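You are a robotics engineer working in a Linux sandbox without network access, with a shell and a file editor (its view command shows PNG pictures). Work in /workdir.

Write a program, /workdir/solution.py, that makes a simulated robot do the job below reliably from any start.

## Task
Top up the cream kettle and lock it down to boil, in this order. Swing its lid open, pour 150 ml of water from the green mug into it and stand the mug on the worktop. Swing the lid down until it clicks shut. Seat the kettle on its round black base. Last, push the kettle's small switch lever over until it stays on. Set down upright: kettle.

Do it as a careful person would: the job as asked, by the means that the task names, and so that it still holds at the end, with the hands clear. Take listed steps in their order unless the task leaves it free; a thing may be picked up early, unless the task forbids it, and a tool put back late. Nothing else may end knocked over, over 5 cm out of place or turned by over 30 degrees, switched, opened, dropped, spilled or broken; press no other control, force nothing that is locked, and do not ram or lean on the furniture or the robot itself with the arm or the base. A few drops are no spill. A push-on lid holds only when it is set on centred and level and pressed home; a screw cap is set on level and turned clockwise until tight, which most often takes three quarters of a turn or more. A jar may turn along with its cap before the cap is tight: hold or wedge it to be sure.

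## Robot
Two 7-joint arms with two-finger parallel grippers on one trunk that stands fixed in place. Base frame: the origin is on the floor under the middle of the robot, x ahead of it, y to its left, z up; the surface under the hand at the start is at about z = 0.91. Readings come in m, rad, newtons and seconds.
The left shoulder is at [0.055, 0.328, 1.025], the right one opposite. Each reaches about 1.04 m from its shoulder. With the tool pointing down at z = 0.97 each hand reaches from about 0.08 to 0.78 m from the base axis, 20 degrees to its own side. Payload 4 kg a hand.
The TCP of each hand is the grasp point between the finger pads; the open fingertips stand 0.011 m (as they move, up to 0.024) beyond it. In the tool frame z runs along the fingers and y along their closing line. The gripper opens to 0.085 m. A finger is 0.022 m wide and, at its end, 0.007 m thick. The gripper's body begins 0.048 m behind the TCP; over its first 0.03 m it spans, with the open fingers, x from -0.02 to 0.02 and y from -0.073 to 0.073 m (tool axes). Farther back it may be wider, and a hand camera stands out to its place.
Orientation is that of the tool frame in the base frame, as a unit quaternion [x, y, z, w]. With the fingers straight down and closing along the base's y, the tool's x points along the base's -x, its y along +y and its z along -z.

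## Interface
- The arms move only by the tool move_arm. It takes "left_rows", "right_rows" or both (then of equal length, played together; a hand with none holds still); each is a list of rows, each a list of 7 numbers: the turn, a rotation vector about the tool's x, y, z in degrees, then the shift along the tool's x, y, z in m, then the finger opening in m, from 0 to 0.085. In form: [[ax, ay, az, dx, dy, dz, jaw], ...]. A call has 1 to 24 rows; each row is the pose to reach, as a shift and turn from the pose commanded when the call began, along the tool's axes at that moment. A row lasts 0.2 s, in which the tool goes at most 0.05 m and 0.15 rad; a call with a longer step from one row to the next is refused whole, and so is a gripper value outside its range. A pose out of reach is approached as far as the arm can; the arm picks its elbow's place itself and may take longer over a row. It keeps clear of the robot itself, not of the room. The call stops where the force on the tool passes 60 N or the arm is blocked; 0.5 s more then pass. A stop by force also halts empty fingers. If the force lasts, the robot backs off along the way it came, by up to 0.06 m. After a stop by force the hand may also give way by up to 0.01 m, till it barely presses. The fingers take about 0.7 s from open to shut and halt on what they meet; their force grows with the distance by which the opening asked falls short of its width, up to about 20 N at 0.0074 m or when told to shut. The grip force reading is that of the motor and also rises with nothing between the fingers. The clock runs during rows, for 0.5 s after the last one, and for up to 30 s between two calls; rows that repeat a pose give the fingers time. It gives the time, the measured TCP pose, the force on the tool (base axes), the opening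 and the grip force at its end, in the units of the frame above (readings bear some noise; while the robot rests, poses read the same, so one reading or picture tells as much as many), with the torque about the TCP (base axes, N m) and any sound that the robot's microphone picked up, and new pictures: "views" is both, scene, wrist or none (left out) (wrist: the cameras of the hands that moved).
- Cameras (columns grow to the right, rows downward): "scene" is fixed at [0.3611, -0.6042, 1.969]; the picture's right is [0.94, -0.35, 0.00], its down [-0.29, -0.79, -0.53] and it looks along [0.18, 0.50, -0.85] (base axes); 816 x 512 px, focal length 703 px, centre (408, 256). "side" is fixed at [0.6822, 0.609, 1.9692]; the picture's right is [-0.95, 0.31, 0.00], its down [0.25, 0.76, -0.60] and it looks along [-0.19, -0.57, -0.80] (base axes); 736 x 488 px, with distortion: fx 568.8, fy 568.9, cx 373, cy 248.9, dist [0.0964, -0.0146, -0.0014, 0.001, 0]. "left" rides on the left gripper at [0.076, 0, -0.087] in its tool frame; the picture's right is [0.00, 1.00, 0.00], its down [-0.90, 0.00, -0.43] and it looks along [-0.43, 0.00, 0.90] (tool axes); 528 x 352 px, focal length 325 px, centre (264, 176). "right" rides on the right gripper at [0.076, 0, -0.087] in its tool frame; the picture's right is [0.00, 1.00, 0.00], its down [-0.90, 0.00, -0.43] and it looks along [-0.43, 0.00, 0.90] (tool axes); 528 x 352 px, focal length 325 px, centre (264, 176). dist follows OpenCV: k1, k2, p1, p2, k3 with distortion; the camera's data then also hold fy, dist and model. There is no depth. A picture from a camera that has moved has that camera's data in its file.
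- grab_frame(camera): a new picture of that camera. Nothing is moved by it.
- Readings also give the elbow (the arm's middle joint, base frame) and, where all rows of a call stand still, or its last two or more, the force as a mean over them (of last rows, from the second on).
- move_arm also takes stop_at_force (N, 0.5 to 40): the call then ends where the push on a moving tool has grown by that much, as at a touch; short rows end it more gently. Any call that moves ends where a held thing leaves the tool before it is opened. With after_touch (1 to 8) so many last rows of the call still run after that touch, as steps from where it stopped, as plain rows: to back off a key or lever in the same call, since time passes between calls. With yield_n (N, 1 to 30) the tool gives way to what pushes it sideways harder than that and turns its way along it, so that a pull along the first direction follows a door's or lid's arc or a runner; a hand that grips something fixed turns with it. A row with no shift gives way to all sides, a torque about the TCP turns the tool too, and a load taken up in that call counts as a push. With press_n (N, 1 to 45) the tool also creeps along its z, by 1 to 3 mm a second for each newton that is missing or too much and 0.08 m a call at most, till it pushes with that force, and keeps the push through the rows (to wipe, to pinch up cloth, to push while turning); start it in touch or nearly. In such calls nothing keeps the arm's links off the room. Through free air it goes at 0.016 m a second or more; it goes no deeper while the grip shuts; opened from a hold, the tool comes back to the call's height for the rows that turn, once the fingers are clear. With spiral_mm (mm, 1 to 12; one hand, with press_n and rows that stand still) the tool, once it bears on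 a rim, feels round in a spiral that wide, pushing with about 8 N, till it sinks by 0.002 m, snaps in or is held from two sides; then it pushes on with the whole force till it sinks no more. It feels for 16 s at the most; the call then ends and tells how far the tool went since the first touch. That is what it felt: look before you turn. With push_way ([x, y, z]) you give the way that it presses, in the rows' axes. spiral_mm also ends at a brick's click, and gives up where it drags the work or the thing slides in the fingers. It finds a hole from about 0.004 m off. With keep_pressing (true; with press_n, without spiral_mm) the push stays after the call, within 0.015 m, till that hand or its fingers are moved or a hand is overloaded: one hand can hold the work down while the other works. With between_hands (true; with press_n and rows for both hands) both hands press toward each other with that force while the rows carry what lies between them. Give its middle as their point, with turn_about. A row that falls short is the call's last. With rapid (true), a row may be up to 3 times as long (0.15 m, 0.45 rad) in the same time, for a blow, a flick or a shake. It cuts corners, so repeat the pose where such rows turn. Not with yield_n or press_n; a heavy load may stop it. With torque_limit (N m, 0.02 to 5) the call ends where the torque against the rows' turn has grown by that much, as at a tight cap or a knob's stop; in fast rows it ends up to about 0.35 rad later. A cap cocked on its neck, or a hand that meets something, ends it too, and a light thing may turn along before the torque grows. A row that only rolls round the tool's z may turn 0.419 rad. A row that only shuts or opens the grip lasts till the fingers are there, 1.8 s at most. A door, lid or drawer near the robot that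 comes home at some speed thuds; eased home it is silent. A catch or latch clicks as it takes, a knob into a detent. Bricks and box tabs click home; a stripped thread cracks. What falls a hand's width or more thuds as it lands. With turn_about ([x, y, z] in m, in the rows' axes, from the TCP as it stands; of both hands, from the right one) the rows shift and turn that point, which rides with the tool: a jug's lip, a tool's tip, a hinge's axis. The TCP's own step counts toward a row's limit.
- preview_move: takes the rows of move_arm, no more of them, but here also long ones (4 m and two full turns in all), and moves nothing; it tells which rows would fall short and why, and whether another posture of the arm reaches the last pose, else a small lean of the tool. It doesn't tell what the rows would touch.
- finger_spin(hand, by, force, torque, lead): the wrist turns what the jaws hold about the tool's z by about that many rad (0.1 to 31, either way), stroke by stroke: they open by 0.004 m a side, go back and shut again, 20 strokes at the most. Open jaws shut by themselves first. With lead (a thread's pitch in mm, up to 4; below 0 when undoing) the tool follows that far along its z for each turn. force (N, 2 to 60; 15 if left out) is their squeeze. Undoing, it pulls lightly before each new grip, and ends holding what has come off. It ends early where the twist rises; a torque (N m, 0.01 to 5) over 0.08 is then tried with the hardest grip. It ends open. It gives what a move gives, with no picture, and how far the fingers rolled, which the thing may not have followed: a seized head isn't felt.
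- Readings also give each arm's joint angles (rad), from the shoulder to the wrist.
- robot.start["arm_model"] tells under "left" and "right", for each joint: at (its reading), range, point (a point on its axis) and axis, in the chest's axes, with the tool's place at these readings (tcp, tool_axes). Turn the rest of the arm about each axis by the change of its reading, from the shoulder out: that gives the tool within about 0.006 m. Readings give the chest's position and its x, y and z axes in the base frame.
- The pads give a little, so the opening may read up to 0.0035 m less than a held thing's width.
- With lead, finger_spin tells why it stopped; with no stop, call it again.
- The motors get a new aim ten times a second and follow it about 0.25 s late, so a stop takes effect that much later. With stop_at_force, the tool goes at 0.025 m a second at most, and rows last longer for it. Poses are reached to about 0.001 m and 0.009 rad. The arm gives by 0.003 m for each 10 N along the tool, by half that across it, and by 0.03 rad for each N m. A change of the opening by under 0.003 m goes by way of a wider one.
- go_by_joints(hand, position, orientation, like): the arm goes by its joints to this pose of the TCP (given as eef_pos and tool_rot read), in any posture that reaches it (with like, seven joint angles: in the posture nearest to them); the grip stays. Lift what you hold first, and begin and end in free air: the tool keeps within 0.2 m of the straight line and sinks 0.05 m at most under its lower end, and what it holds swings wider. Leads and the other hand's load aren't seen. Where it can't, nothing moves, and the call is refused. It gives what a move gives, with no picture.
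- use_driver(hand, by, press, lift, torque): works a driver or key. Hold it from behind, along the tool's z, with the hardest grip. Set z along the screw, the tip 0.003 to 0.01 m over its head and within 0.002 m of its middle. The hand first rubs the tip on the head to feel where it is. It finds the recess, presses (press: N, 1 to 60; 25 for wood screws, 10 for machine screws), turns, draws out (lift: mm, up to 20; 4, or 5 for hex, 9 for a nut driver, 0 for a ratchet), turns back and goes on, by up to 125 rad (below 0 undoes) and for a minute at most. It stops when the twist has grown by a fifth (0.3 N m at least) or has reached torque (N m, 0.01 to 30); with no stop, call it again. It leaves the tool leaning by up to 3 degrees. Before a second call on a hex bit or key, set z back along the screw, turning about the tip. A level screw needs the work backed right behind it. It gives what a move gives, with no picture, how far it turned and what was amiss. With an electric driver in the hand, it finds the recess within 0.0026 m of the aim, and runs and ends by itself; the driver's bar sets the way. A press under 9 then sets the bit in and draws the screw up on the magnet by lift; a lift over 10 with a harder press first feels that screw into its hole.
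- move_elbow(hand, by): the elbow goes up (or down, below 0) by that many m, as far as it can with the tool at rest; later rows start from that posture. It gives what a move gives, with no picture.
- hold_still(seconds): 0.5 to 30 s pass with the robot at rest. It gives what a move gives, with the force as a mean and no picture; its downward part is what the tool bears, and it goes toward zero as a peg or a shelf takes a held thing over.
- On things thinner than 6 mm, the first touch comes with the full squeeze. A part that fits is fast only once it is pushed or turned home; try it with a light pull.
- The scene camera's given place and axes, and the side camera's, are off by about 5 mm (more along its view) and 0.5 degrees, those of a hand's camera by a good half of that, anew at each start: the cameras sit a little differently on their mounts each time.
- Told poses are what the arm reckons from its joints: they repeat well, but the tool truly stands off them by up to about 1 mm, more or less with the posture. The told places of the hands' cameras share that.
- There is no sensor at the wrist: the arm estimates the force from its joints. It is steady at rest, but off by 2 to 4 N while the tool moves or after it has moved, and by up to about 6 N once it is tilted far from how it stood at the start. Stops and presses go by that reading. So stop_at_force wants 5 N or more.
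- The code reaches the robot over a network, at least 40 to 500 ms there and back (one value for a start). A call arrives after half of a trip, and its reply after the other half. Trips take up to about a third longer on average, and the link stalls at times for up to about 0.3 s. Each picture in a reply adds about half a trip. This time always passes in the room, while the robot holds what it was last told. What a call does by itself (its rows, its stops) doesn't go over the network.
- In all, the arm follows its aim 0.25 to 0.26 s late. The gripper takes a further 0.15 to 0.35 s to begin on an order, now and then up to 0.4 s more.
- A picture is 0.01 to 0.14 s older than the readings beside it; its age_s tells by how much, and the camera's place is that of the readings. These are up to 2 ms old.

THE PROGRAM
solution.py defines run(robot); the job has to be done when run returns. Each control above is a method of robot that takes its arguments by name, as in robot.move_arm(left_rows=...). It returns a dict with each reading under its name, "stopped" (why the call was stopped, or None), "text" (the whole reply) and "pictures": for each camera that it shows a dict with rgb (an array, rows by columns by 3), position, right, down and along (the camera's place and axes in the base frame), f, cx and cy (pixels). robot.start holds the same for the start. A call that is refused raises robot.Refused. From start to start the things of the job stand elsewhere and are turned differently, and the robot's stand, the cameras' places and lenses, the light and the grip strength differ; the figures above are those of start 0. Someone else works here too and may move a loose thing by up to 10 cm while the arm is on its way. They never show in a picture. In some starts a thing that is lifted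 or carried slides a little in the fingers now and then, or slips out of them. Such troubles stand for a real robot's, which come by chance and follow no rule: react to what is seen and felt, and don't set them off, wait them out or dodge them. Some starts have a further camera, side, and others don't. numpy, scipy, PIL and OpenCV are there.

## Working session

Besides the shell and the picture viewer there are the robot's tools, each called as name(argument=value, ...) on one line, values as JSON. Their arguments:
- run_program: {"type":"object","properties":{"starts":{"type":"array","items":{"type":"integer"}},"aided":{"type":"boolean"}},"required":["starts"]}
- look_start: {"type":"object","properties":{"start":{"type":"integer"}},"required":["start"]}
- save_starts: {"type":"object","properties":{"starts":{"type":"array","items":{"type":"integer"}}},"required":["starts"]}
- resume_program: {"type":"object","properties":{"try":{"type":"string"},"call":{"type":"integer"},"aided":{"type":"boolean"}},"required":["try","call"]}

Start 0 reads:
t: 0.0
left_eef_pos: [0.3737, 0.3354, 1.1297]
left_tool_rot: [0.001, 1.0, 0.0, 0.001]
left_ft_force: [0.0, 0.0, 0.0]
left_wrist_torque: [0.0, 0.0, 0.0]
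left_gripper_width: 0.0852
left_finger_force: 0.1
left_joint angles: [-1.892, -0.344, -1.367, 1.567, -0.337, 1.641, -2.627]
left_elbow: [0.097, 0.1868, 1.4189]
right_eef_pos: [0.3734, -0.3351, 1.1292]
right_tool_rot: [0.0, 1.0, 0.0, 0.0]
right_ft_force: [0.0, 0.0, 0.0]
right_wrist_torque: [0.0, 0.0, 0.0]
right_gripper_width: 0.0852
right_finger_force: 0.0
right_joint angles: [1.408, -0.129, 1.295, 1.621, 0.124, 1.555, 3.023]
right_elbow: [0.062, -0.379, 1.4433]
chest position: [0.0001, 0.0002, 1.0248]
chest axes: [[1.0, 0.0, 0.0], [0.0, 1.0, 0.0], [0.0, 0.0, 1.0]]
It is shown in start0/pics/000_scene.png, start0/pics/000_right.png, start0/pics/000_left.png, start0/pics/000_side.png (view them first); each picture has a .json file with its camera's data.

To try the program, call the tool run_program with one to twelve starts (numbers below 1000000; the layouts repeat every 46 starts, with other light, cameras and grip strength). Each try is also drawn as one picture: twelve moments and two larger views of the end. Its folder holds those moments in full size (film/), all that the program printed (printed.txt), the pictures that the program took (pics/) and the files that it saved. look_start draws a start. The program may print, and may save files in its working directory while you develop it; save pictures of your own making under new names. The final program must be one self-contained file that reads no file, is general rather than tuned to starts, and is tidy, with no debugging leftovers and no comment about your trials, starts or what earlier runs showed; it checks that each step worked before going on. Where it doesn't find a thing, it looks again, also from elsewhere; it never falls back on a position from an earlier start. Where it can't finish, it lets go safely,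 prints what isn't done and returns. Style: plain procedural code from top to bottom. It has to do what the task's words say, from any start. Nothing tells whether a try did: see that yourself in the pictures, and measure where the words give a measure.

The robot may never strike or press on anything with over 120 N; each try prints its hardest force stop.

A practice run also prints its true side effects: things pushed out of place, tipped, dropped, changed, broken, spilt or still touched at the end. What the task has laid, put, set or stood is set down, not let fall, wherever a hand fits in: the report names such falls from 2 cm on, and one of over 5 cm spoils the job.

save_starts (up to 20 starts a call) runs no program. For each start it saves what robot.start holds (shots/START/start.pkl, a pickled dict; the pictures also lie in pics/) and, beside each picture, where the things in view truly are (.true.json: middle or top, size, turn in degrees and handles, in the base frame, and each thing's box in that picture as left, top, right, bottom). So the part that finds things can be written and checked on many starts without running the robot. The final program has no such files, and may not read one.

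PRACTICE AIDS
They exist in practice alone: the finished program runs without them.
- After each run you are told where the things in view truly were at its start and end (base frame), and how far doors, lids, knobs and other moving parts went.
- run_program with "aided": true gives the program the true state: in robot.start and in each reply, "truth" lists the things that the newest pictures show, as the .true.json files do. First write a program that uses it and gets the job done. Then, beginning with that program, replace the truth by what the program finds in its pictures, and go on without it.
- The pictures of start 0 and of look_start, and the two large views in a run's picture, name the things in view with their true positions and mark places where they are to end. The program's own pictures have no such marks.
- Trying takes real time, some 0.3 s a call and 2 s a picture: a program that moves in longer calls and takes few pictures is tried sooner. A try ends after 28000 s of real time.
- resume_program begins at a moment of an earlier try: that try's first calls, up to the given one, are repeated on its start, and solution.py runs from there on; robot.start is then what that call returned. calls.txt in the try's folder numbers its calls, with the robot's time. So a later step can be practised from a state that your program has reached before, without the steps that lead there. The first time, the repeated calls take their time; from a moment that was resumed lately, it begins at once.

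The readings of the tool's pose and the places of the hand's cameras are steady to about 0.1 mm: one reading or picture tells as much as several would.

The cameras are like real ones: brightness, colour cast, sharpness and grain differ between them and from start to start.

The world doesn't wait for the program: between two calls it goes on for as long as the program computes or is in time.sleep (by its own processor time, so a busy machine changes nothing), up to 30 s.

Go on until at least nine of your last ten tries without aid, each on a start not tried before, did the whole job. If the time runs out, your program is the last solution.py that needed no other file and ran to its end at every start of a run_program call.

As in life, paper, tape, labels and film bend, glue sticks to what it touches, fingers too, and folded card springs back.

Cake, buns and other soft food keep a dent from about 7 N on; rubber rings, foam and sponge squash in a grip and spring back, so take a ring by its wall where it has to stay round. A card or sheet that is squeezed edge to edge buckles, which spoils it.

```bash
cd /workdir; ls -laR . | head -50; cat start0/pics/*.json; nproc; free -g; python3 -c "import cv2, scipy, numpy; print(cv2.__version__, scipy.__version__, numpy.__version__)"; pip list 2>/dev/null
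```

```text
.:
total 16
drwxr-xr-x  4 agent agent 4096 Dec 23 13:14 .
drwxr-xr-x 22 root  root  4096 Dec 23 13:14 ..
drwxr-xr-x  2 agent agent 4096 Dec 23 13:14 pics
drwxr-xr-x  3 agent agent 4096 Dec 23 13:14 start0

./pics:
total 8
drwxr-xr-x 2 agent agent 4096 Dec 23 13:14 .
drwxr-xr-x 4 agent agent 4096 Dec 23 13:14 ..

./start0:
total 12
drwxr-xr-x 3 agent agent 4096 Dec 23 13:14 .
drwxr-xr-x 4 agent agent 4096 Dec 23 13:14 ..
drwxr-xr-x 2 agent agent 4096 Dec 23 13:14 pics

./start0/pics:
total 1668
drwxr-xr-x 2 agent agent   4096 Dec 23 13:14 .
drwxr-xr-x 3 agent agent   4096 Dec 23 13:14 ..
-rw-r--r-- 1 agent agent    194 Jan  1  1970 000_left.json
-rw-r--r-- 1 agent agent 298021 Jan  1  1970 000_left.png
-rw-r--r-- 1 agent agent    193 Jan  1  1970 000_right.json
-rw-r--r-- 1 agent agent 277316 Jan  1  1970 000_right.png
-rw-r--r-- 1 agent agent    197 Jan  1  1970 000_scene.json
-rw-r--r-- 1 agent agent 665677 Jan  1  1970 000_scene.png
-rw-r--r-- 1 agent agent    274 Jan  1  1970 000_side.json
-rw-r--r-- 1 agent agent 437753 Jan  1  1970 000_side.png
{"position": [0.2968, 0.335, 1.2157], "right": [0.0005, 1.0, 0.0009], "down": [0.9016, -0.0009, 0.4325], "along": [0.4325, 0.0007, -0.9016], "f": 325.2, "cx": 264.0, "cy": 176.0, "age_s": 0.088}{"position": [0.299, -0.3359, 1.2163], "right": [-0.001, 1.0, -0.0005], "down": [0.9025, 0.0012, 0.4306], "along": [0.4306, -0.0, -0.9025], "f": 325.2, "cx": 264.0, "cy": 176.0, "age_s": 0.092}{"position": [0.3611, -0.6042, 1.969], "right": [0.9382, -0.3462, 0.0], "down": [-0.293, -0.7942, -0.5324], "along": [0.1843, 0.4995, -0.8465], "f": 703.4, "cx": 408.0, "cy": 256.0, "age_s": 0.088}{"position": [0.6822, 0.609, 1.9692], "right": [-0.9503, 0.3113, 0.0], "down": [0.2481, 0.7573, -0.6041], "along": [-0.188, -0.5741, -0.7969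], "f": 568.8, "cx": 373.0, "cy": 248.9, "fy": 568.9, "dist": [0.0964, -0.0146, -0.0014, 0.001, 0], "model": "radial", "age_s": 0.091}2
               total        used        free      shared  buff/cache   available
Mem:               3           0           3           0           0           3
Swap:              0           0           0
4.12.0 1.16.1 2.3.5
```

View /workdir/start0/pics/000_scene.png

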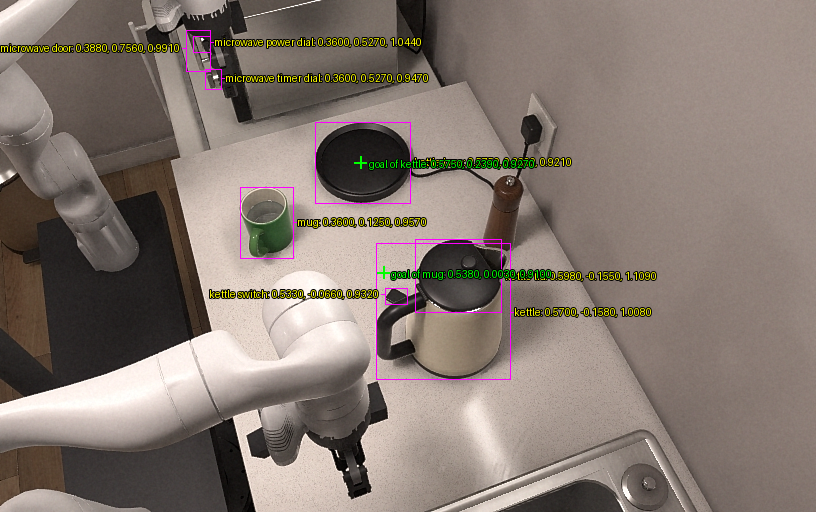

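View /workdir/start0/pics/000_side.png

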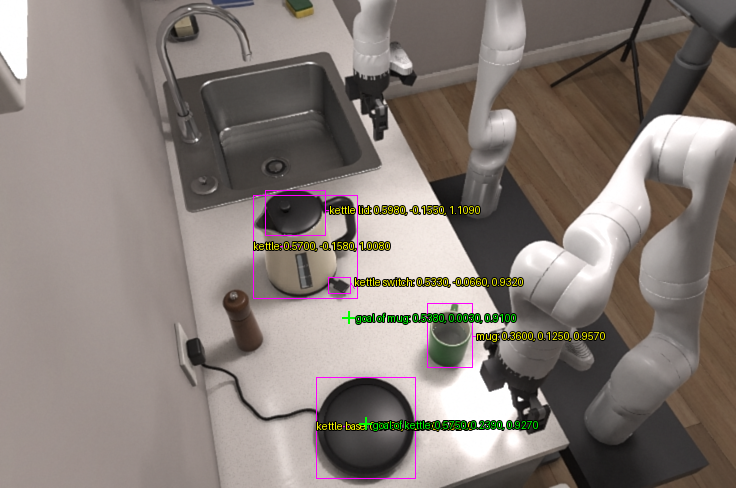

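View /workdir/start0/pics/000_left.png

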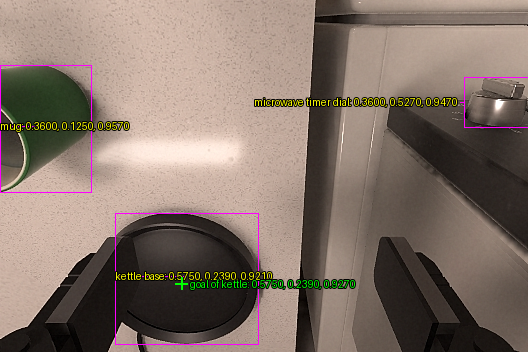

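View /workdir/start0/pics/000_right.png

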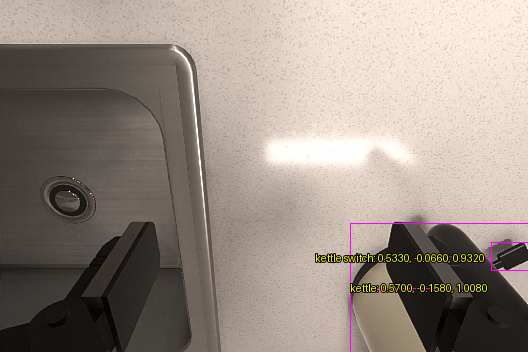

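save_starts(starts=[0,1,2,3,4,5,6,7,8,9,10,11,12,13,14,15,16,17,18,19])

```text
shots/0: start.pkl, pics/000_scene.true.json, pics/000_right.true.json, pics/000_left.true.json, pics/000_side.true.json
shots/1: start.pkl, pics/000_scene.true.json, pics/000_right.true.json, pics/000_left.true.json, pics/000_side.true.json
shots/2: start.pkl, pics/000_scene.true.json, pics/000_right.true.json, pics/000_left.true.json, pics/000_side.true.json
shots/3: start.pkl, pics/000_scene.true.json, pics/000_right.true.json, pics/000_left.true.json, pics/000_side.true.json
shots/4: start.pkl, pics/000_scene.true.json, pics/000_right.true.json, pics/000_left.true.json, pics/000_side.true.json
shots/5: start.pkl, pics/000_scene.true.json, pics/000_right.true.json, pics/000_left.true.json, pics/000_side.true.json
shots/6: start.pkl, pics/000_scene.true.json, pics/000_right.true.json, pics/000_left.true.json, pics/000_side.true.json
shots/7: start.pkl, pics/000_scene.true.json, pics/000_right.true.json, pics/000_left.true.json, pics/000_side.true.json
shots/8: start.pkl, pics/000_scene.true.json, pics/000_right.true.json, pics/000_left.true.json, pics/000_side.true.json
shots/9: start.pkl, pics/000_scene.true.json, pics/000_right.true.json, pics/000_left.true.json, pics/000_side.true.json
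shots/10: start.pkl, pics/000_scene.true.json, pics/000_right.true.json, pics/000_left.true.json, pics/000_side.true.json
shots/11: start.pkl, pics/000_scene.true.json, pics/000_right.true.json, pics/000_left.true.json, pics/000_side.true.json
shots/12: start.pkl, pics/000_scene.true.json, pics/000_right.true.json, pics/000_left.true.json, pics/000_side.true.json
shots/13: start.pkl, pics/000_scene.true.json, pics/000_right.true.json, pics/000_left.true.json, pics/000_side.true.json
shots/14: start.pkl, pics/000_scene.true.json, pics/000_right.true.json, pics/000_left.true.json, pics/000_side.true.json
shots/15: start.pkl, pics/000_scene.true.json, pics/000_right.true.json, pics/000_left.true.json, pics/000_side.true.json
shots/16: start.pkl, pics/000_scene.true.json, pics/000_right.true.json, pics/000_left.true.json, pics/000_side.true.json
shots/17: start.pkl, pics/000_scene.true.json, pics/000_right.true.json, pics/000_left.true.json, pics/000_side.true.json
shots/18: start.pkl, pics/000_scene.true.json, pics/000_right.true.json, pics/000_left.true.json, pics/000_side.true.json
shots/19: start.pkl, pics/000_scene.true.json, pics/000_right.true.json, pics/000_left.true.json, pics/000_side.true.json
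```

```bash
cd /workdir; ls -R shots/0; cat shots/0/pics/000_scene.true.json; echo; python3 -c "
import pickle
d=pickle.load(open('shots/0/start.pkl','rb'))
for k,v in d.items():
    if k=='pictures':
        for c,p in v.items(): print(c,{a:(b if a!='rgb' else b.shape) for a,b in p.items()})
    else: print(k,':',v)
"
```

```text
shots/0:
pics
start.pkl

shots/0/pics:
000_left.json
000_left.png
000_left.true.json
000_right.json
000_right.png
000_right.true.json
000_scene.json
000_scene.png
000_scene.true.json
000_side.json
000_side.png
000_side.true.json
{"time_s": 0.0, "things": [{"name": "kettle lid", "centre": [0.598, -0.155, 1.109], "handles": [[0.614, -0.152, 1.132]], "moves": "turns", "axis": [0.13, -0.99, 0.0], "pivot": [0.54, -0.162, 1.109], "now": -0.0, "shut_open": [0.0, 82.0], "box": [415, 239, 501, 312]}, {"name": "mug", "centre": [0.36, 0.125, 0.957], "size": [0.116, 0.078, 0.095], "yaw": -122.0, "tilt": 0, "foot_top_z": [0.91, 1.005], "handles": [[0.332, 0.079, 0.965]], "box": [240, 187, 293, 258]}, {"name": "kettle", "centre": [0.57, -0.158, 1.008], "size": [0.219, 0.156, 0.196], "yaw": -172.0, "tilt": 0, "foot_top_z": [0.91, 1.106], "handles": [[0.477, -0.171, 1.023]], "box": [376, 243, 510, 379]}, {"name": "left kitchen unit worktop", "top": [0.538, 0.003, 0.91], "size": [0.747, 0.596], "yaw": -90.0}, {"name": "kettle base", "top": [0.575, 0.239, 0.927], "size": [0.02, 0.02], "yaw": 69.0}, {"name": "kettle switch", "centre": [0.533, -0.066, 0.932], "handles": [[0.53, -0.062, 0.936]], "moves": "turns", "axis": [-0.79, -0.61, 0.0], "pivot": [0.557, -0.097, 0.932], "now": -0.0, "shut_open": [0.0, 14.0], "box": [385, 288, 407, 304]}, {"name": "microwave power dial", "centre": [0.36, 0.527, 1.044], "handles": [[0.36, 0.527, 1.044]], "moves": "turns", "axis":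 [1.0, 0.0, 0.0], "pivot": [0.374, 0.527, 1.044], "now": 180.0, "shut_open": [0.0, 180.0], "box": [193, 36, 210, 52]}, {"name": "microwave timer dial", "centre": [0.36, 0.527, 0.947], "handles": [[0.36, 0.527, 0.947]], "moves": "turns", "axis": [1.0, 0.0, 0.0], "pivot": [0.374, 0.527, 0.947], "now": 0.0, "shut_open": [0.0, 300.0], "box": [205, 69, 221, 89]}, {"name": "kettle base", "centre": [0.575, 0.239, 0.921], "size": [0.179, 0.179, 0.023], "yaw": -111.0, "tilt": 0, "foot_top_z": [0.91, 0.933], "box": [315, 122, 410, 203]}, {"name": "microwave door", "centre": [0.388, 0.756, 0.991], "handles": [[0.336, 0.611, 0.991]], "moves": "turns", "axis": [0.0, 0.0, -1.0], "pivot": [0.374, 0.928, 0.985], "now": 0.0, "shut_open": [0.0, 100.0], "box": [186, 30, 210, 71]}]}
stopped : None
text : t: 0.0
left_eef_pos: [0.3737, 0.3354, 1.1297]
left_tool_rot: [0.001, 1.0, 0.0, 0.001]
left_ft_force: [0.0, 0.0, 0.0]
left_wrist_torque: [0.0, 0.0, 0.0]
left_gripper_width: 0.0852
left_finger_force: 0.1
left_joint angles: [-1.892, -0.344, -1.367, 1.567, -0.337, 1.641, -2.627]
left_elbow: [0.097, 0.1868, 1.4189]
right_eef_pos: [0.3734, -0.3351, 1.1292]
right_tool_rot: [0.0, 1.0, 0.0, 0.0]
right_ft_force: [0.0, 0.0, 0.0]
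right_wrist_torque: [0.0, 0.0, 0.0]
right_gripper_width: 0.0852
right_finger_force: 0.0
right_joint angles: [1.408, -0.129, 1.295, 1.621, 0.124, 1.555, 3.023]
right_elbow: [0.062, -0.379, 1.4433]
chest position: [0.0001, 0.0002, 1.0248]
chest axes: [[1.0, 0.0, 0.0], [0.0, 1.0, 0.0], [0.0, 0.0, 1.0]]
t : 0.0
left_eef_pos : [0.3737, 0.3354, 1.1297]
left_tool_rot : [0.001, 1.0, 0.0, 0.001]
left_ft_force : [0.0, 0.0, 0.0]
left_wrist_torque : [0.0, 0.0, 0.0]
left_gripper_width : 0.0852
left_finger_force : 0.1
left_joint angles : [-1.892, -0.344, -1.367, 1.567, -0.337, 1.641, -2.627]
left_elbow : [0.097, 0.1868, 1.4189]
right_eef_pos : [0.3734, -0.3351, 1.1292]
right_tool_rot : [0.0, 1.0, 0.0, 0.0]
right_ft_force : [0.0, 0.0, 0.0]
right_wrist_torque : [0.0, 0.0, 0.0]
right_gripper_width : 0.0852
right_finger_force : 0.0
right_joint angles : [1.408, -0.129, 1.295, 1.621, 0.124, 1.555, 3.023]
right_elbow : [0.062, -0.379, 1.4433]
chest position : [0.0001, 0.0002, 1.0248]
chest axes : [[1.0, 0.0, 0.0], [0.0, 1.0, 0.0], [0.0, 0.0, 1.0]]
scene {'position': array([ 0.3611, -0.6042,  1.969 ]), 'right': array([ 0.9382, -0.3462,  0.    ]), 'down': array([-0.293 , -0.7942, -0.5324]), 'along': array([ 0.1843,  0.4995, -0.8465]), 'f': 703.4, 'cx': 408.0, 'cy': 256.0, 'age_s': 0.088, 'rgb': (512, 816, 3)}
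right {'position': array([ 0.299 , -0.3359,  1.2163]), 'right': array([-1.e-03,  1.e+00, -5.e-04]), 'down': array([0.9025, 0.0012, 0.4306]), 'along': array([ 0.4306, -0.    , -0.9025]), 'f': 325.2, 'cx': 264.0, 'cy': 176.0, 'age_s': 0.092, 'rgb': (352, 528, 3)}
left {'position': array([0.2968, 0.335 , 1.2157]), 'right': array([5.e-04, 1.e+00, 9.e-04]), 'down': array([ 9.016e-01, -9.000e-04,  4.325e-01]), 'along': array([ 4.325e-01,  7.000e-04, -9.016e-01]), 'f': 325.2, 'cx': 264.0, 'cy': 176.0, 'age_s': 0.088, 'rgb': (352, 528, 3)}
side {'position': array([0.6822, 0.609 , 1.9692]), 'right': array([-0.9503,  0.3113,  0.    ]), 'down': array([ 0.2481,  0.7573, -0.6041]), 'along': array([-0.188 , -0.5741, -0.7969]), 'f': 568.8, 'cx': 373.0, 'cy': 248.9, 'fy': 568.9, 'dist': array([ 0.0964, -0.0146, -0.0014,  0.001 ,  0.    ]), 'model': 'radial', 'age_s': 0.091, 'rgb': (488, 736, 3)}
arm_model : {'left': {'at': [-1.89194, -0.34348, -1.36607, 1.56783, -0.33772, 1.63974, -2.62759], 'range': [[-3.05433, 3.05433], [-2.19911, 2.19911], [-3.05433, 3.05433], [0.03491, 2.53073], [-3.05433, 3.05433], [-2.04204, 2.04204], [-3.05433, 3.05433]], 'point': [[0.06, 0.33, -0.1284], [0.0549, 0.3283, 0.0], [0.0712, 0.2591, 0.1981], [0.0967, 0.1867, 0.3941], [0.2809, 0.2836, 0.4068], [0.373, 0.3353, 0.4143], [0.3735, 0.3352, 0.2469]], 'axis': [[0.0, 0.0, -1.0], [-0.9489, -0.3156, 0.0], [0.1063, -0.3195, 0.9416], [-0.4838, 0.8107, 0.3297], [0.869, 0.4897, 0.0711], [-0.4909, 0.8712, -0.0008], [0.0024, 0.0004, -1.0]], 'slides': [False, False, False, False, False, False, False], 'tcp': [0.3738, 0.3353, 0.1049], 'tool_axes': [[-1.0, 0.001, -0.0024], [0.001, 1.0, 0.0004], [0.0024, 0.0004, -1.0]]}, 'right': {'at': [1.40918, -0.12828, 1.29469, 1.62176, 0.12409, 1.55544, 3.02343], 'range': [[-3.05433,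 3.05433], [-2.19911, 2.19911], [-3.05433, 3.05433], [0.03491, 2.53073], [-3.05433, 3.05433], [-2.04204, 2.04204], [-3.05433, 3.05433]], 'point': [[0.06, -0.33, -0.1284], [0.0653, -0.3309, 0.0], [0.0673, -0.3585, 0.2086], [0.0622, -0.3788, 0.4181], [0.2684, -0.3478, 0.4156], [0.3736, -0.3351, 0.4139], [0.3735, -0.335, 0.2465]], 'axis': [[0.0, 0.0, 1.0], [-0.987, 0.1609, 0.0], [0.0206, 0.1263, -0.9918], [-0.1156, 0.9856, 0.1231], [-0.9928, -0.1184, 0.0157], [-0.1184, 0.993, -0.0006], [0.0002, 0.0006, 1.0]], 'slides': [False, False, False, False, False, False, False], 'tcp': [0.3735, -0.3351, 0.1044], 'tool_axes': [[-1.0, -0.0005, 0.0002], [-0.0005, 1.0, -0.0006], [-0.0002, -0.0006, -1.0]]}}
```

save_starts(starts=[20,21,22,23,24,25,26,27,28,29,30,31,32,33,34,35])

```text
shots/20: start.pkl, pics/000_scene.true.json, pics/000_right.true.json, pics/000_left.true.json, pics/000_side.true.json
shots/21: start.pkl, pics/000_scene.true.json, pics/000_right.true.json, pics/000_left.true.json, pics/000_side.true.json
shots/22: start.pkl, pics/000_scene.true.json, pics/000_right.true.json, pics/000_left.true.json, pics/000_side.true.json
shots/23: start.pkl, pics/000_scene.true.json, pics/000_right.true.json, pics/000_left.true.json, pics/000_side.true.json
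shots/24: start.pkl, pics/000_scene.true.json, pics/000_right.true.json, pics/000_left.true.json, pics/000_side.true.json
shots/25: start.pkl, pics/000_scene.true.json, pics/000_right.true.json, pics/000_left.true.json, pics/000_side.true.json
shots/26: start.pkl, pics/000_scene.true.json, pics/000_right.true.json, pics/000_left.true.json, pics/000_side.true.json
shots/27: start.pkl, pics/000_scene.true.json, pics/000_right.true.json, pics/000_left.true.json, pics/000_side.true.json
shots/28: start.pkl, pics/000_scene.true.json, pics/000_right.true.json, pics/000_left.true.json, pics/000_side.true.json
shots/29: start.pkl, pics/000_scene.true.json, pics/000_right.true.json, pics/000_left.true.json, pics/000_side.true.json
shots/30: start.pkl, pics/000_scene.true.json, pics/000_right.true.json, pics/000_left.true.json, pics/000_side.true.json
shots/31: start.pkl, pics/000_scene.true.json, pics/000_right.true.json, pics/000_left.true.json, pics/000_side.true.json
shots/32: start.pkl, pics/000_scene.true.json, pics/000_right.true.json, pics/000_left.true.json, pics/000_side.true.json
shots/33: start.pkl, pics/000_scene.true.json, pics/000_right.true.json, pics/000_left.true.json, pics/000_side.true.json
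shots/34: start.pkl, pics/000_scene.true.json, pics/000_right.true.json, pics/000_left.true.json, pics/000_side.true.json
shots/35: start.pkl, pics/000_scene.true.json, pics/000_right.true.json, pics/000_left.true.json, pics/000_side.true.json
```

```bash
cd /workdir; mkdir -p dev view; cat > dev/summ.py <<'E'
import json,pickle,glob,os,numpy as np
def truth(s):
    T={}
    for c in ['scene','side','left','right']:
        f=f'shots/{s}/pics/000_{c}.true.json'
        if os.path.exists(f):
            for t in json.load(open(f))['things']:
                n=t['name']
                if 'top' in t: n+=' top'
                T.setdefault(n,t)
    return T
if __name__=='__main__':
  for s in sorted(int(x) for x in os.listdir('shots')):
    T=truth(s); d=pickle.load(open(f'shots/{s}/start.pkl','rb'))
    print('==',s,list(d['pictures']),d['left_eef_pos'],d['right_eef_pos'],d['chest position'],'cam',d['pictures']['scene']['position'],d['pictures']['scene']['f'],d['pictures']['left']['f'],d['pictures']['scene'].get('dist'),d['pictures']['left'].get('dist'))
    for n in ['kettle','mug','kettle base']:
        t=T.get(n); print('  ',n,t and (t['centre'],t['size'],t['yaw'],t['foot_top_z'],t.get('handles')))
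    for n in ['kettle lid','kettle switch']:
        t=T.get(n); print('  ',n,t and (t['centre'],t['handles'],t['axis'],t['pivot'],t['now'],t['shut_open']))
    print('  ',[ (n,T[n].get('top'),T[n].get('size')) if 'worktop' in n else n for n in T if not n.startswith('kettle') and n!='mug'])
E
python3 dev/summ.py | head -150
```

```text
== 0 ['scene', 'right', 'left', 'side'] [0.3737, 0.3354, 1.1297] [0.3734, -0.3351, 1.1292] [0.0001, 0.0002, 1.0248] cam [ 0.3611 -0.6042  1.969 ] 703.4 325.2 None None
   kettle ([0.57, -0.158, 1.008], [0.219, 0.156, 0.196], -172.0, [0.91, 1.106], [[0.477, -0.171, 1.023]])
   mug ([0.36, 0.125, 0.957], [0.116, 0.078, 0.095], -122.0, [0.91, 1.005], [[0.332, 0.079, 0.965]])
   kettle base ([0.575, 0.239, 0.921], [0.179, 0.179, 0.023], -111.0, [0.91, 0.933], None)
   kettle lid ([0.598, -0.155, 1.109], [[0.614, -0.152, 1.132]], [0.13, -0.99, 0.0], [0.54, -0.162, 1.109], -0.0, [0.0, 82.0])
   kettle switch ([0.533, -0.066, 0.932], [[0.53, -0.062, 0.936]], [-0.79, -0.61, 0.0], [0.557, -0.097, 0.932], -0.0, [0.0, 14.0])
   [('left kitchen unit worktop top', [0.538, 0.003, 0.91], [0.747, 0.596]), 'microwave power dial', 'microwave timer dial', 'microwave door']
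== 1 ['scene', 'right', 'left', 'side'] [0.3737, 0.3345, 1.1291] [0.3731, -0.3352, 1.1287] [-0.0, 0.0001, 1.0248] cam [ 0.0656 -0.3592  2.0167] 703.4 325.2 None None
   kettle ([0.773, -0.299, 1.008], [0.219, 0.156, 0.196], -172.0, [0.91, 1.106], [[0.68, -0.312, 1.023]])
   mug ([0.474, 0.078, 0.957], [0.116, 0.078, 0.095], 60.0, [0.91, 1.005], [[0.501, 0.124, 0.965]])
   kettle base None
   kettle lid ([0.801, -0.296, 1.109], [[0.817, -0.293, 1.132]], [0.13, -0.99, 0.0], [0.743, -0.303, 1.109], -0.0, [0.0, 82.0])
   kettle switch ([0.736, -0.207, 0.932], [[0.733, -0.203, 0.936]], [-0.79, -0.61, 0.0], [0.76, -0.238, 0.932], -0.0, [0.0, 14.0])
   [('left kitchen unit worktop top', [0.588, -0.047, 0.91], [0.747, 0.596]), 'microwave power dial', 'microwave timer dial', 'microwave door']
== 2 ['scene', 'right', 'left', 'side'] [0.3737, 0.3358, 1.1292] [0.3735, -0.3364, 1.1293] [0.0, -0.0001, 1.0248] cam [0.7055 0.7926 1.7293] 539.4 325.2 None None
   kettle ([0.786, -0.356, 1.008], [0.219, 0.156, 0.196], 58.0, [0.91, 1.106], [[0.836, -0.277, 1.023]])
   mug ([0.524, 0.213, 0.957], [0.116, 0.078, 0.095], 46.0, [0.91, 1.005], [[0.562, 0.251, 0.965]])
   kettle base None
   kettle lid ([0.77, -0.38, 1.109], [[0.762, -0.394, 1.132]], [-0.85, 0.53, 0.0], [0.802, -0.331, 1.109], -0.0, [0.0, 82.0])
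   kettle switch ([0.88, -0.387, 0.932], [[0.885, -0.388, 0.936]], [0.04, 1.0, 0.0], [0.841, -0.386, 0.932], -0.0, [0.0, 14.0])
   [('left kitchen unit worktop top', [0.638, -0.097, 0.91], [0.747, 0.596]), 'microwave power dial', 'microwave timer dial', 'microwave door']
== 3 ['scene', 'right', 'left', 'side'] [0.3737, 0.3353, 1.1293] [0.3727, -0.3355, 1.1289] [0.0002, -0.0, 1.0246] cam [0.432  0.845  2.2875] 703.4 325.2 None None
   kettle ([0.494, -0.171, 1.008], [0.219, 0.156, 0.196], -86.0, [0.91, 1.106], [[0.501, -0.265, 1.023]])
   mug ([0.489, 0.111, 0.957], [0.116, 0.078, 0.095], 154.0, [0.91, 1.005], [[0.44, 0.134, 0.965]])
   kettle base None
   kettle lid ([0.493, -0.143, 1.109], [[0.491, -0.127, 1.132]], [1.0, 0.07, 0.0], [0.497, -0.201, 1.109], -0.0, [0.0, 82.0])
   kettle switch ([0.4, -0.202, 0.932], [[0.396, -0.205, 0.936]], [0.56, -0.83, 0.0], [0.432, -0.18, 0.932], -0.0, [0.0, 14.0])
   [('left kitchen unit worktop top', [0.688, -0.047, 0.91], [0.747, 0.596]), 'microwave power dial', 'microwave timer dial', 'microwave door']
== 4 ['scene', 'right', 'left', 'side'] [0.3736, 0.3353, 1.1295] [0.3737, -0.3355, 1.1293] [0.0, -0.0002, 1.0248] cam [ 0.098  -0.6774  2.3328] 703.4 325.2 None None
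   kettle ([0.535, -0.218, 1.008], [0.219, 0.156, 0.196], 65.0, [0.91, 1.106], [[0.574, -0.133, 1.023]])
   mug ([0.577, 0.23, 0.957], [0.116, 0.078, 0.095], -121.0, [0.91, 1.005], [[0.549, 0.184, 0.965]])
   kettle base None
   kettle lid ([0.523, -0.244, 1.109], [[0.517, -0.259, 1.132]], [-0.91, 0.42, 0.0], [0.548, -0.191, 1.109], -0.0, [0.0, 82.0])
   kettle switch ([0.633, -0.237, 0.932], [[0.638, -0.236, 0.936]], [-0.09, 1.0, 0.0], [0.594, -0.24, 0.932], -0.0, [0.0, 14.0])
   [('left kitchen unit worktop top', [0.738, -0.097, 0.91], [0.747, 0.596]), 'microwave power dial', 'microwave timer dial', 'microwave door']
== 5 ['scene', 'right', 'left', 'side'] [0.3736, 0.3354, 1.1293] [0.3734, -0.3358, 1.129] [-0.0001, 0.0001, 1.0247] cam [0.4173 0.6699 1.9021] 492.3 325.2 None None
   kettle ([0.533, -0.244, 1.008], [0.219, 0.156, 0.196], -149.0, [0.91, 1.106], [[0.453, -0.292, 1.023]])
   mug ([0.605, 0.014, 0.957], [0.116, 0.078, 0.095], -23.0, [0.91, 1.005], [[0.654, -0.007, 0.965]])
   kettle base ([0.497, 0.208, 0.921], [0.179, 0.179, 0.023], -100.0, [0.91, 0.933], None)
   kettle lid ([0.557, -0.23, 1.109], [[0.571, -0.221, 1.132]], [0.52, -0.86, 0.0], [0.507, -0.26, 1.109], -0.0, [0.0, 82.0])
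   kettle switch ([0.463, -0.174, 0.932], [[0.458, -0.171, 0.936]], [-0.49, -0.87, 0.0], [0.497, -0.193, 0.932], -0.0, [0.0, 14.0])
   [('left kitchen unit worktop top', [0.588, -0.047, 0.91], [0.747, 0.596]), 'microwave power dial', 'microwave timer dial', 'microwave door']
== 6 ['scene', 'right', 'left', 'side'] [0.3738, 0.3358, 1.1293] [0.3735, -0.3351, 1.1294] [0.0001, 0.0001, 1.0248] cam [ 0.5509 -0.6158  1.9887] 695.4 325.2 None None
   kettle ([0.473, -0.209, 1.008], [0.219, 0.156, 0.196], 111.0, [0.91, 1.106], [[0.439, -0.121, 1.023]])
   mug ([0.356, 0.195, 0.957], [0.116, 0.078, 0.095], -11.0, [0.91, 1.005], [[0.408, 0.184, 0.965]])
   kettle base ([0.747, 0.201, 0.921], [0.179, 0.179, 0.023], 15.0, [0.91, 0.933], None)
   kettle lid ([0.482, -0.235, 1.109], [[0.489, -0.25, 1.132]], [-0.93, -0.36, 0.0], [0.462, -0.181, 1.109], -0.0, [0.0, 82.0])
   kettle switch ([0.554, -0.151, 0.932], [[0.557, -0.148, 0.936]], [-0.78, 0.63, 0.0], [0.529, -0.182, 0.932], -0.0, [0.0, 14.0])
   [('left kitchen unit worktop top', [0.588, 0.003, 0.91], [0.747, 0.596]), 'microwave power dial', 'microwave timer dial', 'microwave door']
== 7 ['scene', 'right', 'left', 'side'] [0.3743, 0.3349, 1.1298] [0.3737, -0.3355, 1.1291] [-0.0001, -0.0, 1.0246] cam [0.6051 0.8555 1.6905] 554.7 325.2 None None
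   kettle ([0.475, -0.344, 1.008], [0.219, 0.156, 0.196], -110.0, [0.91, 1.106], [[0.444, -0.432, 1.023]])
   mug ([0.397, 0.011, 0.957], [0.116, 0.078, 0.095], -37.0, [0.91, 1.005], [[0.44, -0.022, 0.965]])
   kettle base ([0.702, 0.124, 0.921], [0.179, 0.179, 0.023], 103.0, [0.91, 0.933], None)
   kettle lid ([0.485, -0.317, 1.109], [[0.49, -0.302, 1.132]], [0.94, -0.34, 0.0], [0.465, -0.372, 1.109], -0.0, [0.0, 82.0])
   kettle switch ([0.376, -0.334, 0.932], [[0.371, -0.335, 0.936]], [0.18, -0.98, 0.0], [0.415, -0.327, 0.932], -0.0, [0.0, 14.0])
   [('left kitchen unit worktop top', [0.588, -0.097, 0.91], [0.747, 0.596]), 'microwave power dial', 'microwave timer dial', 'microwave door']
== 8 ['scene', 'right', 'left', 'side'] [0.3731, 0.3347, 1.1291] [0.3734, -0.3353, 1.1289] [-0.0, 0.0, 1.0248] cam [0.6374 0.8158 1.7233] 529.7 325.2 None None
   kettle ([0.507, -0.299, 1.008], [0.219, 0.156, 0.196], 91.0, [0.91, 1.106], [[0.505, -0.205, 1.023]])
   mug ([0.377, 0.051, 0.957], [0.116, 0.078, 0.095], -153.0, [0.91, 1.005], [[0.329, 0.027, 0.965]])
   kettle base ([0.739, 0.225, 0.921], [0.179, 0.179, 0.023], -22.0, [0.91, 0.933], None)
   kettle lid ([0.506, -0.327, 1.109], [[0.507, -0.343, 1.132]], [-1.0, -0.01, 0.0], [0.506, -0.269, 1.109], -0.0, [0.0, 82.0])
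   kettle switch ([0.603, -0.273, 0.932], [[0.607, -0.271, 0.936]], [-0.51, 0.86, 0.0], [0.569, -0.293, 0.932], -0.0, [0.0, 14.0])
   [('left kitchen unit worktop top', [0.538, -0.047, 0.91], [0.747, 0.596]), 'microwave power dial', 'microwave timer dial', 'microwave door']
== 9 ['scene', 'right', 'left', 'side'] [0.3734, 0.3353, 1.1292] [0.3734, -0.3354, 1.1291] [-0.0001, -0.0, 1.0249] cam [0.6442 0.8484 1.6743] 526.8 325.2 None None
   kettle ([0.534, -0.312, 1.008], [0.219, 0.156, 0.196], -178.0, [0.91, 1.106], [[0.44, -0.314, 1.023]])
   mug ([0.475, 0.178, 0.957], [0.116, 0.078, 0.095], 13.0, [0.91, 1.005], [[0.528, 0.19, 0.965]])
   kettle base None
   kettle lid ([0.562, -0.312, 1.109], [[0.578, -0.311, 1.132]], [0.03, -1.0, 0.0], [0.504, -0.313, 1.109], -0.0, [0.0, 82.0])
   kettle switch ([0.507, -0.216, 0.932], [[0.504, -0.212, 0.936]], [-0.85, -0.52, 0.0], [0.527, -0.249, 0.932], -0.0, [0.0, 14.0])
   [('left kitchen unit worktop top', [0.588, -0.047, 0.91], [0.747, 0.596]), 'microwave power dial', 'microwave timer dial', 'microwave door']
== 10 ['scene', 'right', 'left', 'side'] [0.3738, 0.3351, 1.1294] [0.373, -0.3355, 1.1291] [0.0001, -0.0002, 1.0248] cam [0.7993 0.7586 1.8143] 581.7 325.2 None None
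   kettle ([0.619, -0.073, 1.008], [0.219, 0.156, 0.196], 74.0, [0.91, 1.106], [[0.645, 0.017, 1.023]])
   mug ([0.438, 0.195, 0.957], [0.116, 0.078, 0.095], 55.0, [0.91, 1.005], [[0.469, 0.239, 0.965]])
   kettle base ([0.695, 0.26, 0.921], [0.179, 0.179, 0.023], 137.0, [0.91, 0.933], None)
   kettle lid ([0.61, -0.1, 1.109], [[0.606, -0.115, 1.132]], [-0.96, 0.28, 0.0], [0.627, -0.044, 1.109], -0.0, [0.0, 82.0])
   kettle switch ([0.718, -0.077, 0.932], [[0.723, -0.075, 0.936]], [-0.24, 0.97, 0.0], [0.68, -0.086, 0.932], -0.0, [0.0, 14.0])
   [('left kitchen unit worktop top', [0.638, 0.003, 0.91], [0.747, 0.596]), 'microwave power dial', 'microwave timer dial']
== 11 ['scene', 'right', 'left', 'side'] [0.3735, 0.3351, 1.1293] [0.3735, -0.3351, 1.1285] [0.0001, 0.0001, 1.0248] cam [0.5665 0.8421 2.211 ] 653.0 325.2 None None
   kettle ([0.519, -0.33, 1.008], [0.219, 0.156, 0.196], 91.0, [0.91, 1.106], [[0.517, -0.236, 1.023]])
   mug ([0.356, -0.059, 0.957], [0.116, 0.078, 0.095], -71.0, [0.91, 1.005], [[0.374, -0.11, 0.965]])
   kettle base ([0.681, 0.252, 0.921], [0.179, 0.179, 0.023], 176.0, [0.91, 0.933], None)
   kettle lid ([0.519, -0.358, 1.109], [[0.52, -0.374, 1.132]], [-1.0, -0.02, 0.0], [0.519, -0.3, 1.109], -0.0, [0.0, 82.0])
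   kettle switch ([0.615, -0.304, 0.932], [[0.62, -0.301, 0.936]], [-0.52, 0.86, 0.0], [0.582, -0.324, 0.932], -0.0, [0.0, 14.0])
   [('left kitchen unit worktop top', [0.538, -0.047, 0.91], [0.747, 0.596]), 'microwave power dial', 'microwave timer dial', 'microwave door']
== 12 ['scene', 'right', 'left', 'side'] [0.3739, 0.3356, 1.1295] [0.3734, -0.3359, 1.1292] [-0.0, 0.0, 1.0248] cam [ 0.5275 -0.6507  2.0476] 703.4 325.2 None None
   kettle ([0.534, -0.165, 1.008], [0.219, 0.156, 0.196], -79.0, [0.91, 1.106], [[0.552, -0.257, 1.023]])
   mug ([0.562, 0.077, 0.957], [0.116, 0.078, 0.095], 37.0, [0.91, 1.005], [[0.605, 0.109, 0.965]])
   kettle base None
   kettle lid ([0.529, -0.137, 1.109], [[0.526, -0.121, 1.132]], [0.98, 0.19, 0.0], [0.54, -0.194, 1.109], -0.0, [0.0, 82.0])
   kettle switch ([0.444, -0.207, 0.932], [[0.44, -0.21, 0.936]], [0.65, -0.76, 0.0], [0.473, -0.181, 0.932], -0.0, [0.0, 14.0])
   [('left kitchen unit worktop top', [0.688, -0.047, 0.91], [0.747, 0.596]), 'microwave power dial', 'microwave timer dial', 'microwave door']
== 13 ['scene', 'right', 'left', 'side'] [0.3744, 0.3355, 1.1292] [0.3735, -0.3356, 1.1294] [0.0001, 0.0, 1.0246] cam [0.7502 0.7574 1.7826] 589.0 325.2 None None
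   kettle ([0.613, -0.302, 1.008], [0.219, 0.156, 0.196], -111.0, [0.91, 1.106], [[0.579, -0.39, 1.023]])
   mug ([0.447, 0.22, 0.957], [0.116, 0.078, 0.095], 132.0, [0.91, 1.005], [[0.411, 0.26, 0.965]])
   kettle base None
   kettle lid ([0.623, -0.276, 1.109], [[0.629, -0.261, 1.132]], [0.93, -0.36, 0.0], [0.602, -0.33, 1.109], -0.0, [0.0, 82.0])
   kettle switch ([0.514, -0.29, 0.932], [[0.509, -0.291, 0.936]], [0.16, -0.99, 0.0], [0.553, -0.284, 0.932], -0.0, [0.0, 14.0])
   [('left kitchen unit worktop top', [0.588, -0.097, 0.91], [0.747, 0.596]), 'microwave power dial', 'microwave timer dial', 'microwave door']
== 14 ['scene', 'right', 'left', 'side'] [0.3737, 0.3355, 1.1295] [0.3738, -0.3352, 1.1292] [0.0001, -0.0001, 1.0248] cam [ 0.4624 -0.8114  1.8522] 703.4 325.2 None None
   kettle ([0.584, -0.293, 1.008], [0.219, 0.156, 0.196], -46.0, [0.91, 1.106], [[0.648, -0.361, 1.023]])
   mug ([0.512, 0.196, 0.957], [0.116, 0.078, 0.095], -83.0, [0.91, 1.005], [[0.519, 0.143, 0.965]])
   kettle base None
   kettle lid ([0.565, -0.272, 1.109], [[0.553, -0.261, 1.132]], [0.72, 0.69, 0.0], [0.604, -0.315, 1.109], -0.0, [0.0, 82.0])
   kettle switch ([0.53, -0.377, 0.932], [[0.529, -0.382, 0.936]], [0.96, -0.28, 0.0], [0.541, -0.339, 0.932], -0.0, [0.0, 14.0])
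   [('left kitchen unit worktop top', [0.588, -0.047, 0.91], [0.747, 0.596]), 'microwave power dial', 'microwave timer dial', 'microwave door']
== 15 ['scene', 'right', 'left', 'side'] [0.3735, 0.3354, 1.1293] [0.3737, -0.3348, 1.129] [0.0001, 0.0, 1.0249] cam [ 0.4312 -0.6357  1.9927] 703.4 325.2 None None
   kettle ([0.601, -0.212, 1.008], [0.219, 0.156, 0.196], 60.0, [0.91, 1.106], [[0.648, -0.131, 1.023]])
   mug ([0.457, 0.046, 0.957], [0.116, 0.078, 0.095], 7.0, [0.91, 1.005], [[0.51, 0.053, 0.965]])
   kettle base None
   kettle lid ([0.586, -0.236, 1.109], [[0.578, -0.25, 1.132]], [-0.86, 0.51, 0.0], [0.616, -0.186, 1.109], -0.0, [0.0, 82.0])
   kettle switch ([0.696, -0.24, 0.932], [[0.701, -0.24, 0.936]], [0.01, 1.0, 0.0], [0.657, -0.24, 0.932], -0.0, [0.0, 14.0])
   [('left kitchen unit worktop top', [0.638, -0.047, 0.91], [0.747, 0.596]), 'microwave power dial', 'microwave timer dial', 'microwave door']
== 16 ['scene', 'right', 'left', 'side'] [0.3734, 0.3353, 1.1293] [0.3731, -0.3363, 1.1286] [0.0, 0.0001, 1.0247] cam [0.6974 0.7152 1.875 ] 564.6 325.2 None None
   kettle ([0.559, -0.189, 1.008], [0.219, 0.156, 0.196], 130.0, [0.91, 1.106], [[0.498, -0.118, 1.023]])
   mug ([0.287, 0.116, 0.957], [0.116, 0.078, 0.095], 42.0, [0.91, 1.005], [[0.327, 0.152, 0.965]])
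   kettle base ([0.511, 0.289, 0.921], [0.179, 0.179, 0.023], -165.0, [0.91, 0.933], None)
   kettle lid ([0.576, -0.211, 1.109], [[0.587, -0.223, 1.132]], [-0.76, -0.65, 0.0], [0.539, -0.166, 1.109], -0.0, [0.0, 82.0])
   kettle switch ([0.617, -0.108, 0.932], [[0.619, -0.104, 0.936]], [-0.94, 0.34, 0.0], [0.604, -0.145, 0.932], -0.0, [0.0, 14.0])
   [('left kitchen unit worktop top', [0.538, 0.003, 0.91], [0.747, 0.596]), 'microwave power dial', 'microwave timer dial', 'microwave door']
== 17 ['scene', 'right', 'left', 'side'] [0.3733, 0.3357, 1.1294] [0.3736, -0.3356, 1.1293] [-0.0001, -0.0001, 1.0247] cam [0.758  0.8049 1.756 ] 586.9 325.2 None None
   kettle ([0.593, -0.161, 1.008], [0.219, 0.156, 0.196], 164.0, [0.91, 1.106], [[0.503, -0.136, 1.023]])
   mug ([0.557, 0.163, 0.957], [0.116, 0.078, 0.095], -64.0, [0.91, 1.005], [[0.58, 0.115, 0.965]])
   kettle base None
   kettle lid ([0.62, -0.17, 1.109], [[0.635, -0.174, 1.132]], [-0.28, -0.96, 0.0], [0.564, -0.153, 1.109], -0.0, [0.0, 82.0])
   kettle switch ([0.596, -0.062, 0.932], [[0.595, -0.057, 0.936]], [-0.97, -0.24, 0.0], [0.606, -0.1, 0.932], -0.0, [0.0, 14.0])
   [('left kitchen unit worktop top', [0.738, -0.097, 0.91], [0.747, 0.596]), 'microwave power dial', 'microwave timer dial', 'microwave door']
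== 18 ['scene', 'right', 'left', 'side'] [0.3734, 0.3352, 1.1304] [0.3737, -0.336, 1.1293] [0.0, 0.0, 1.0248] cam [0.7352 0.6613 1.8921] 579.6 325.2 None None
   kettle ([0.776, -0.24, 1.008], [0.219, 0.156, 0.196], 171.0, [0.91, 1.106], [[0.684, -0.225, 1.023]])
   mug ([0.539, 0.032, 0.957], [0.116, 0.078, 0.095], 79.0, [0.91, 1.005], [[0.549, 0.084, 0.965]])
   kettle base None
   kettle lid ([0.804, -0.245, 1.109], [[0.82, -0.247, 1.132]], [-0.16, -0.99, 0.0], [0.746, -0.235, 1.109], -0.0, [0.0, 82.0])
   kettle switch ([0.768, -0.141, 0.932], [[0.766, -0.136, 0.936]], [-0.94, -0.35, 0.0], [0.781, -0.177, 0.932], -0.0, [0.0, 14.0])
   [('left kitchen unit worktop top', [0.588, -0.047, 0.91], [0.747, 0.596]), 'microwave power dial', 'microwave timer dial', 'microwave door']
== 19 ['scene', 'right', 'left', 'side'] [0.3738, 0.3353, 1.1295] [0.3733, -0.3355, 1.129] [0.0001, 0.0001, 1.0249] cam [0.8733 0.7878 2.2631] 673.8 325.2 None None
   kettle ([0.532, -0.288, 1.008], [0.219, 0.156, 0.196], 51.0, [0.91, 1.106], [[0.59, -0.215, 1.023]])
   mug ([0.515, 0.0, 0.957], [0.116, 0.078, 0.095], -105.0, [0.91, 1.005], [[0.501, -0.052, 0.965]])
   kettle base None
   kettle lid ([0.514, -0.31, 1.109], [[0.504, -0.323, 1.132]], [-0.78, 0.62, 0.0], [0.55, -0.265, 1.109], -0.0, [0.0, 82.0])
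   kettle switch ([0.622, -0.33, 0.932], [[0.627, -0.331, 0.936]], [0.15, 0.99, 0.0], [0.583, -0.324, 0.932], -0.0, [0.0, 14.0])
   [('left kitchen unit worktop top', [0.688, -0.047, 0.91], [0.747, 0.596]), 'microwave power dial', 'microwave timer dial', 'microwave door']
== 20 ['scene', 'right', 'left', 'side'] [0.3741, 0.3353, 1.1296] [0.3737, -0.3359, 1.1293] [-0.0001, 0.0001, 1.0246] cam [0.7096 0.825  1.7513] 544.2 325.2 None None
   kettle ([0.672, -0.21, 1.008], [0.219, 0.156, 0.196], 156.0, [0.91, 1.106], [[0.587, -0.172, 1.023]])
   mug ([0.363, 0.313, 0.957], [0.116, 0.078, 0.095], 11.0, [0.91, 1.005], [[0.415, 0.324, 0.965]])
   kettle base ([0.538, 0.054, 0.921], [0.179, 0.179, 0.023], -112.0, [0.91, 0.933], None)
   kettle lid ([0.698, -0.222, 1.109], [[0.713, -0.228, 1.132]], [-0.41, -0.91, 0.0], [0.645, -0.198, 1.109], -0.0, [0.0, 82.0])
   kettle switch ([0.69, -0.112, 0.932], [[0.689, -0.107, 0.936]], [-1.0, -0.1, 0.0], [0.694, -0.151, 0.932], -0.0, [0.0, 14.0])
   [('left kitchen unit worktop top', [0.588, 0.003, 0.91], [0.747, 0.596]), 'microwave power dial', 'microwave timer dial', 'microwave door']
== 21 ['scene', 'right', 'left', 'side'] [0.3736, 0.3356, 1.1292] [0.3729, -0.3351, 1.1287] [0.0, -0.0002, 1.0248] cam [0.6922 0.8091 1.7073] 549.9 325.2 None None
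   kettle ([0.796, -0.24, 1.008], [0.219, 0.156, 0.196], -115.0, [0.91, 1.106], [[0.756, -0.325, 1.023]])
   mug ([0.41, 0.201, 0.957], [0.116, 0.078, 0.095], 57.0, [0.91, 1.005], [[0.439, 0.246, 0.965]])
```

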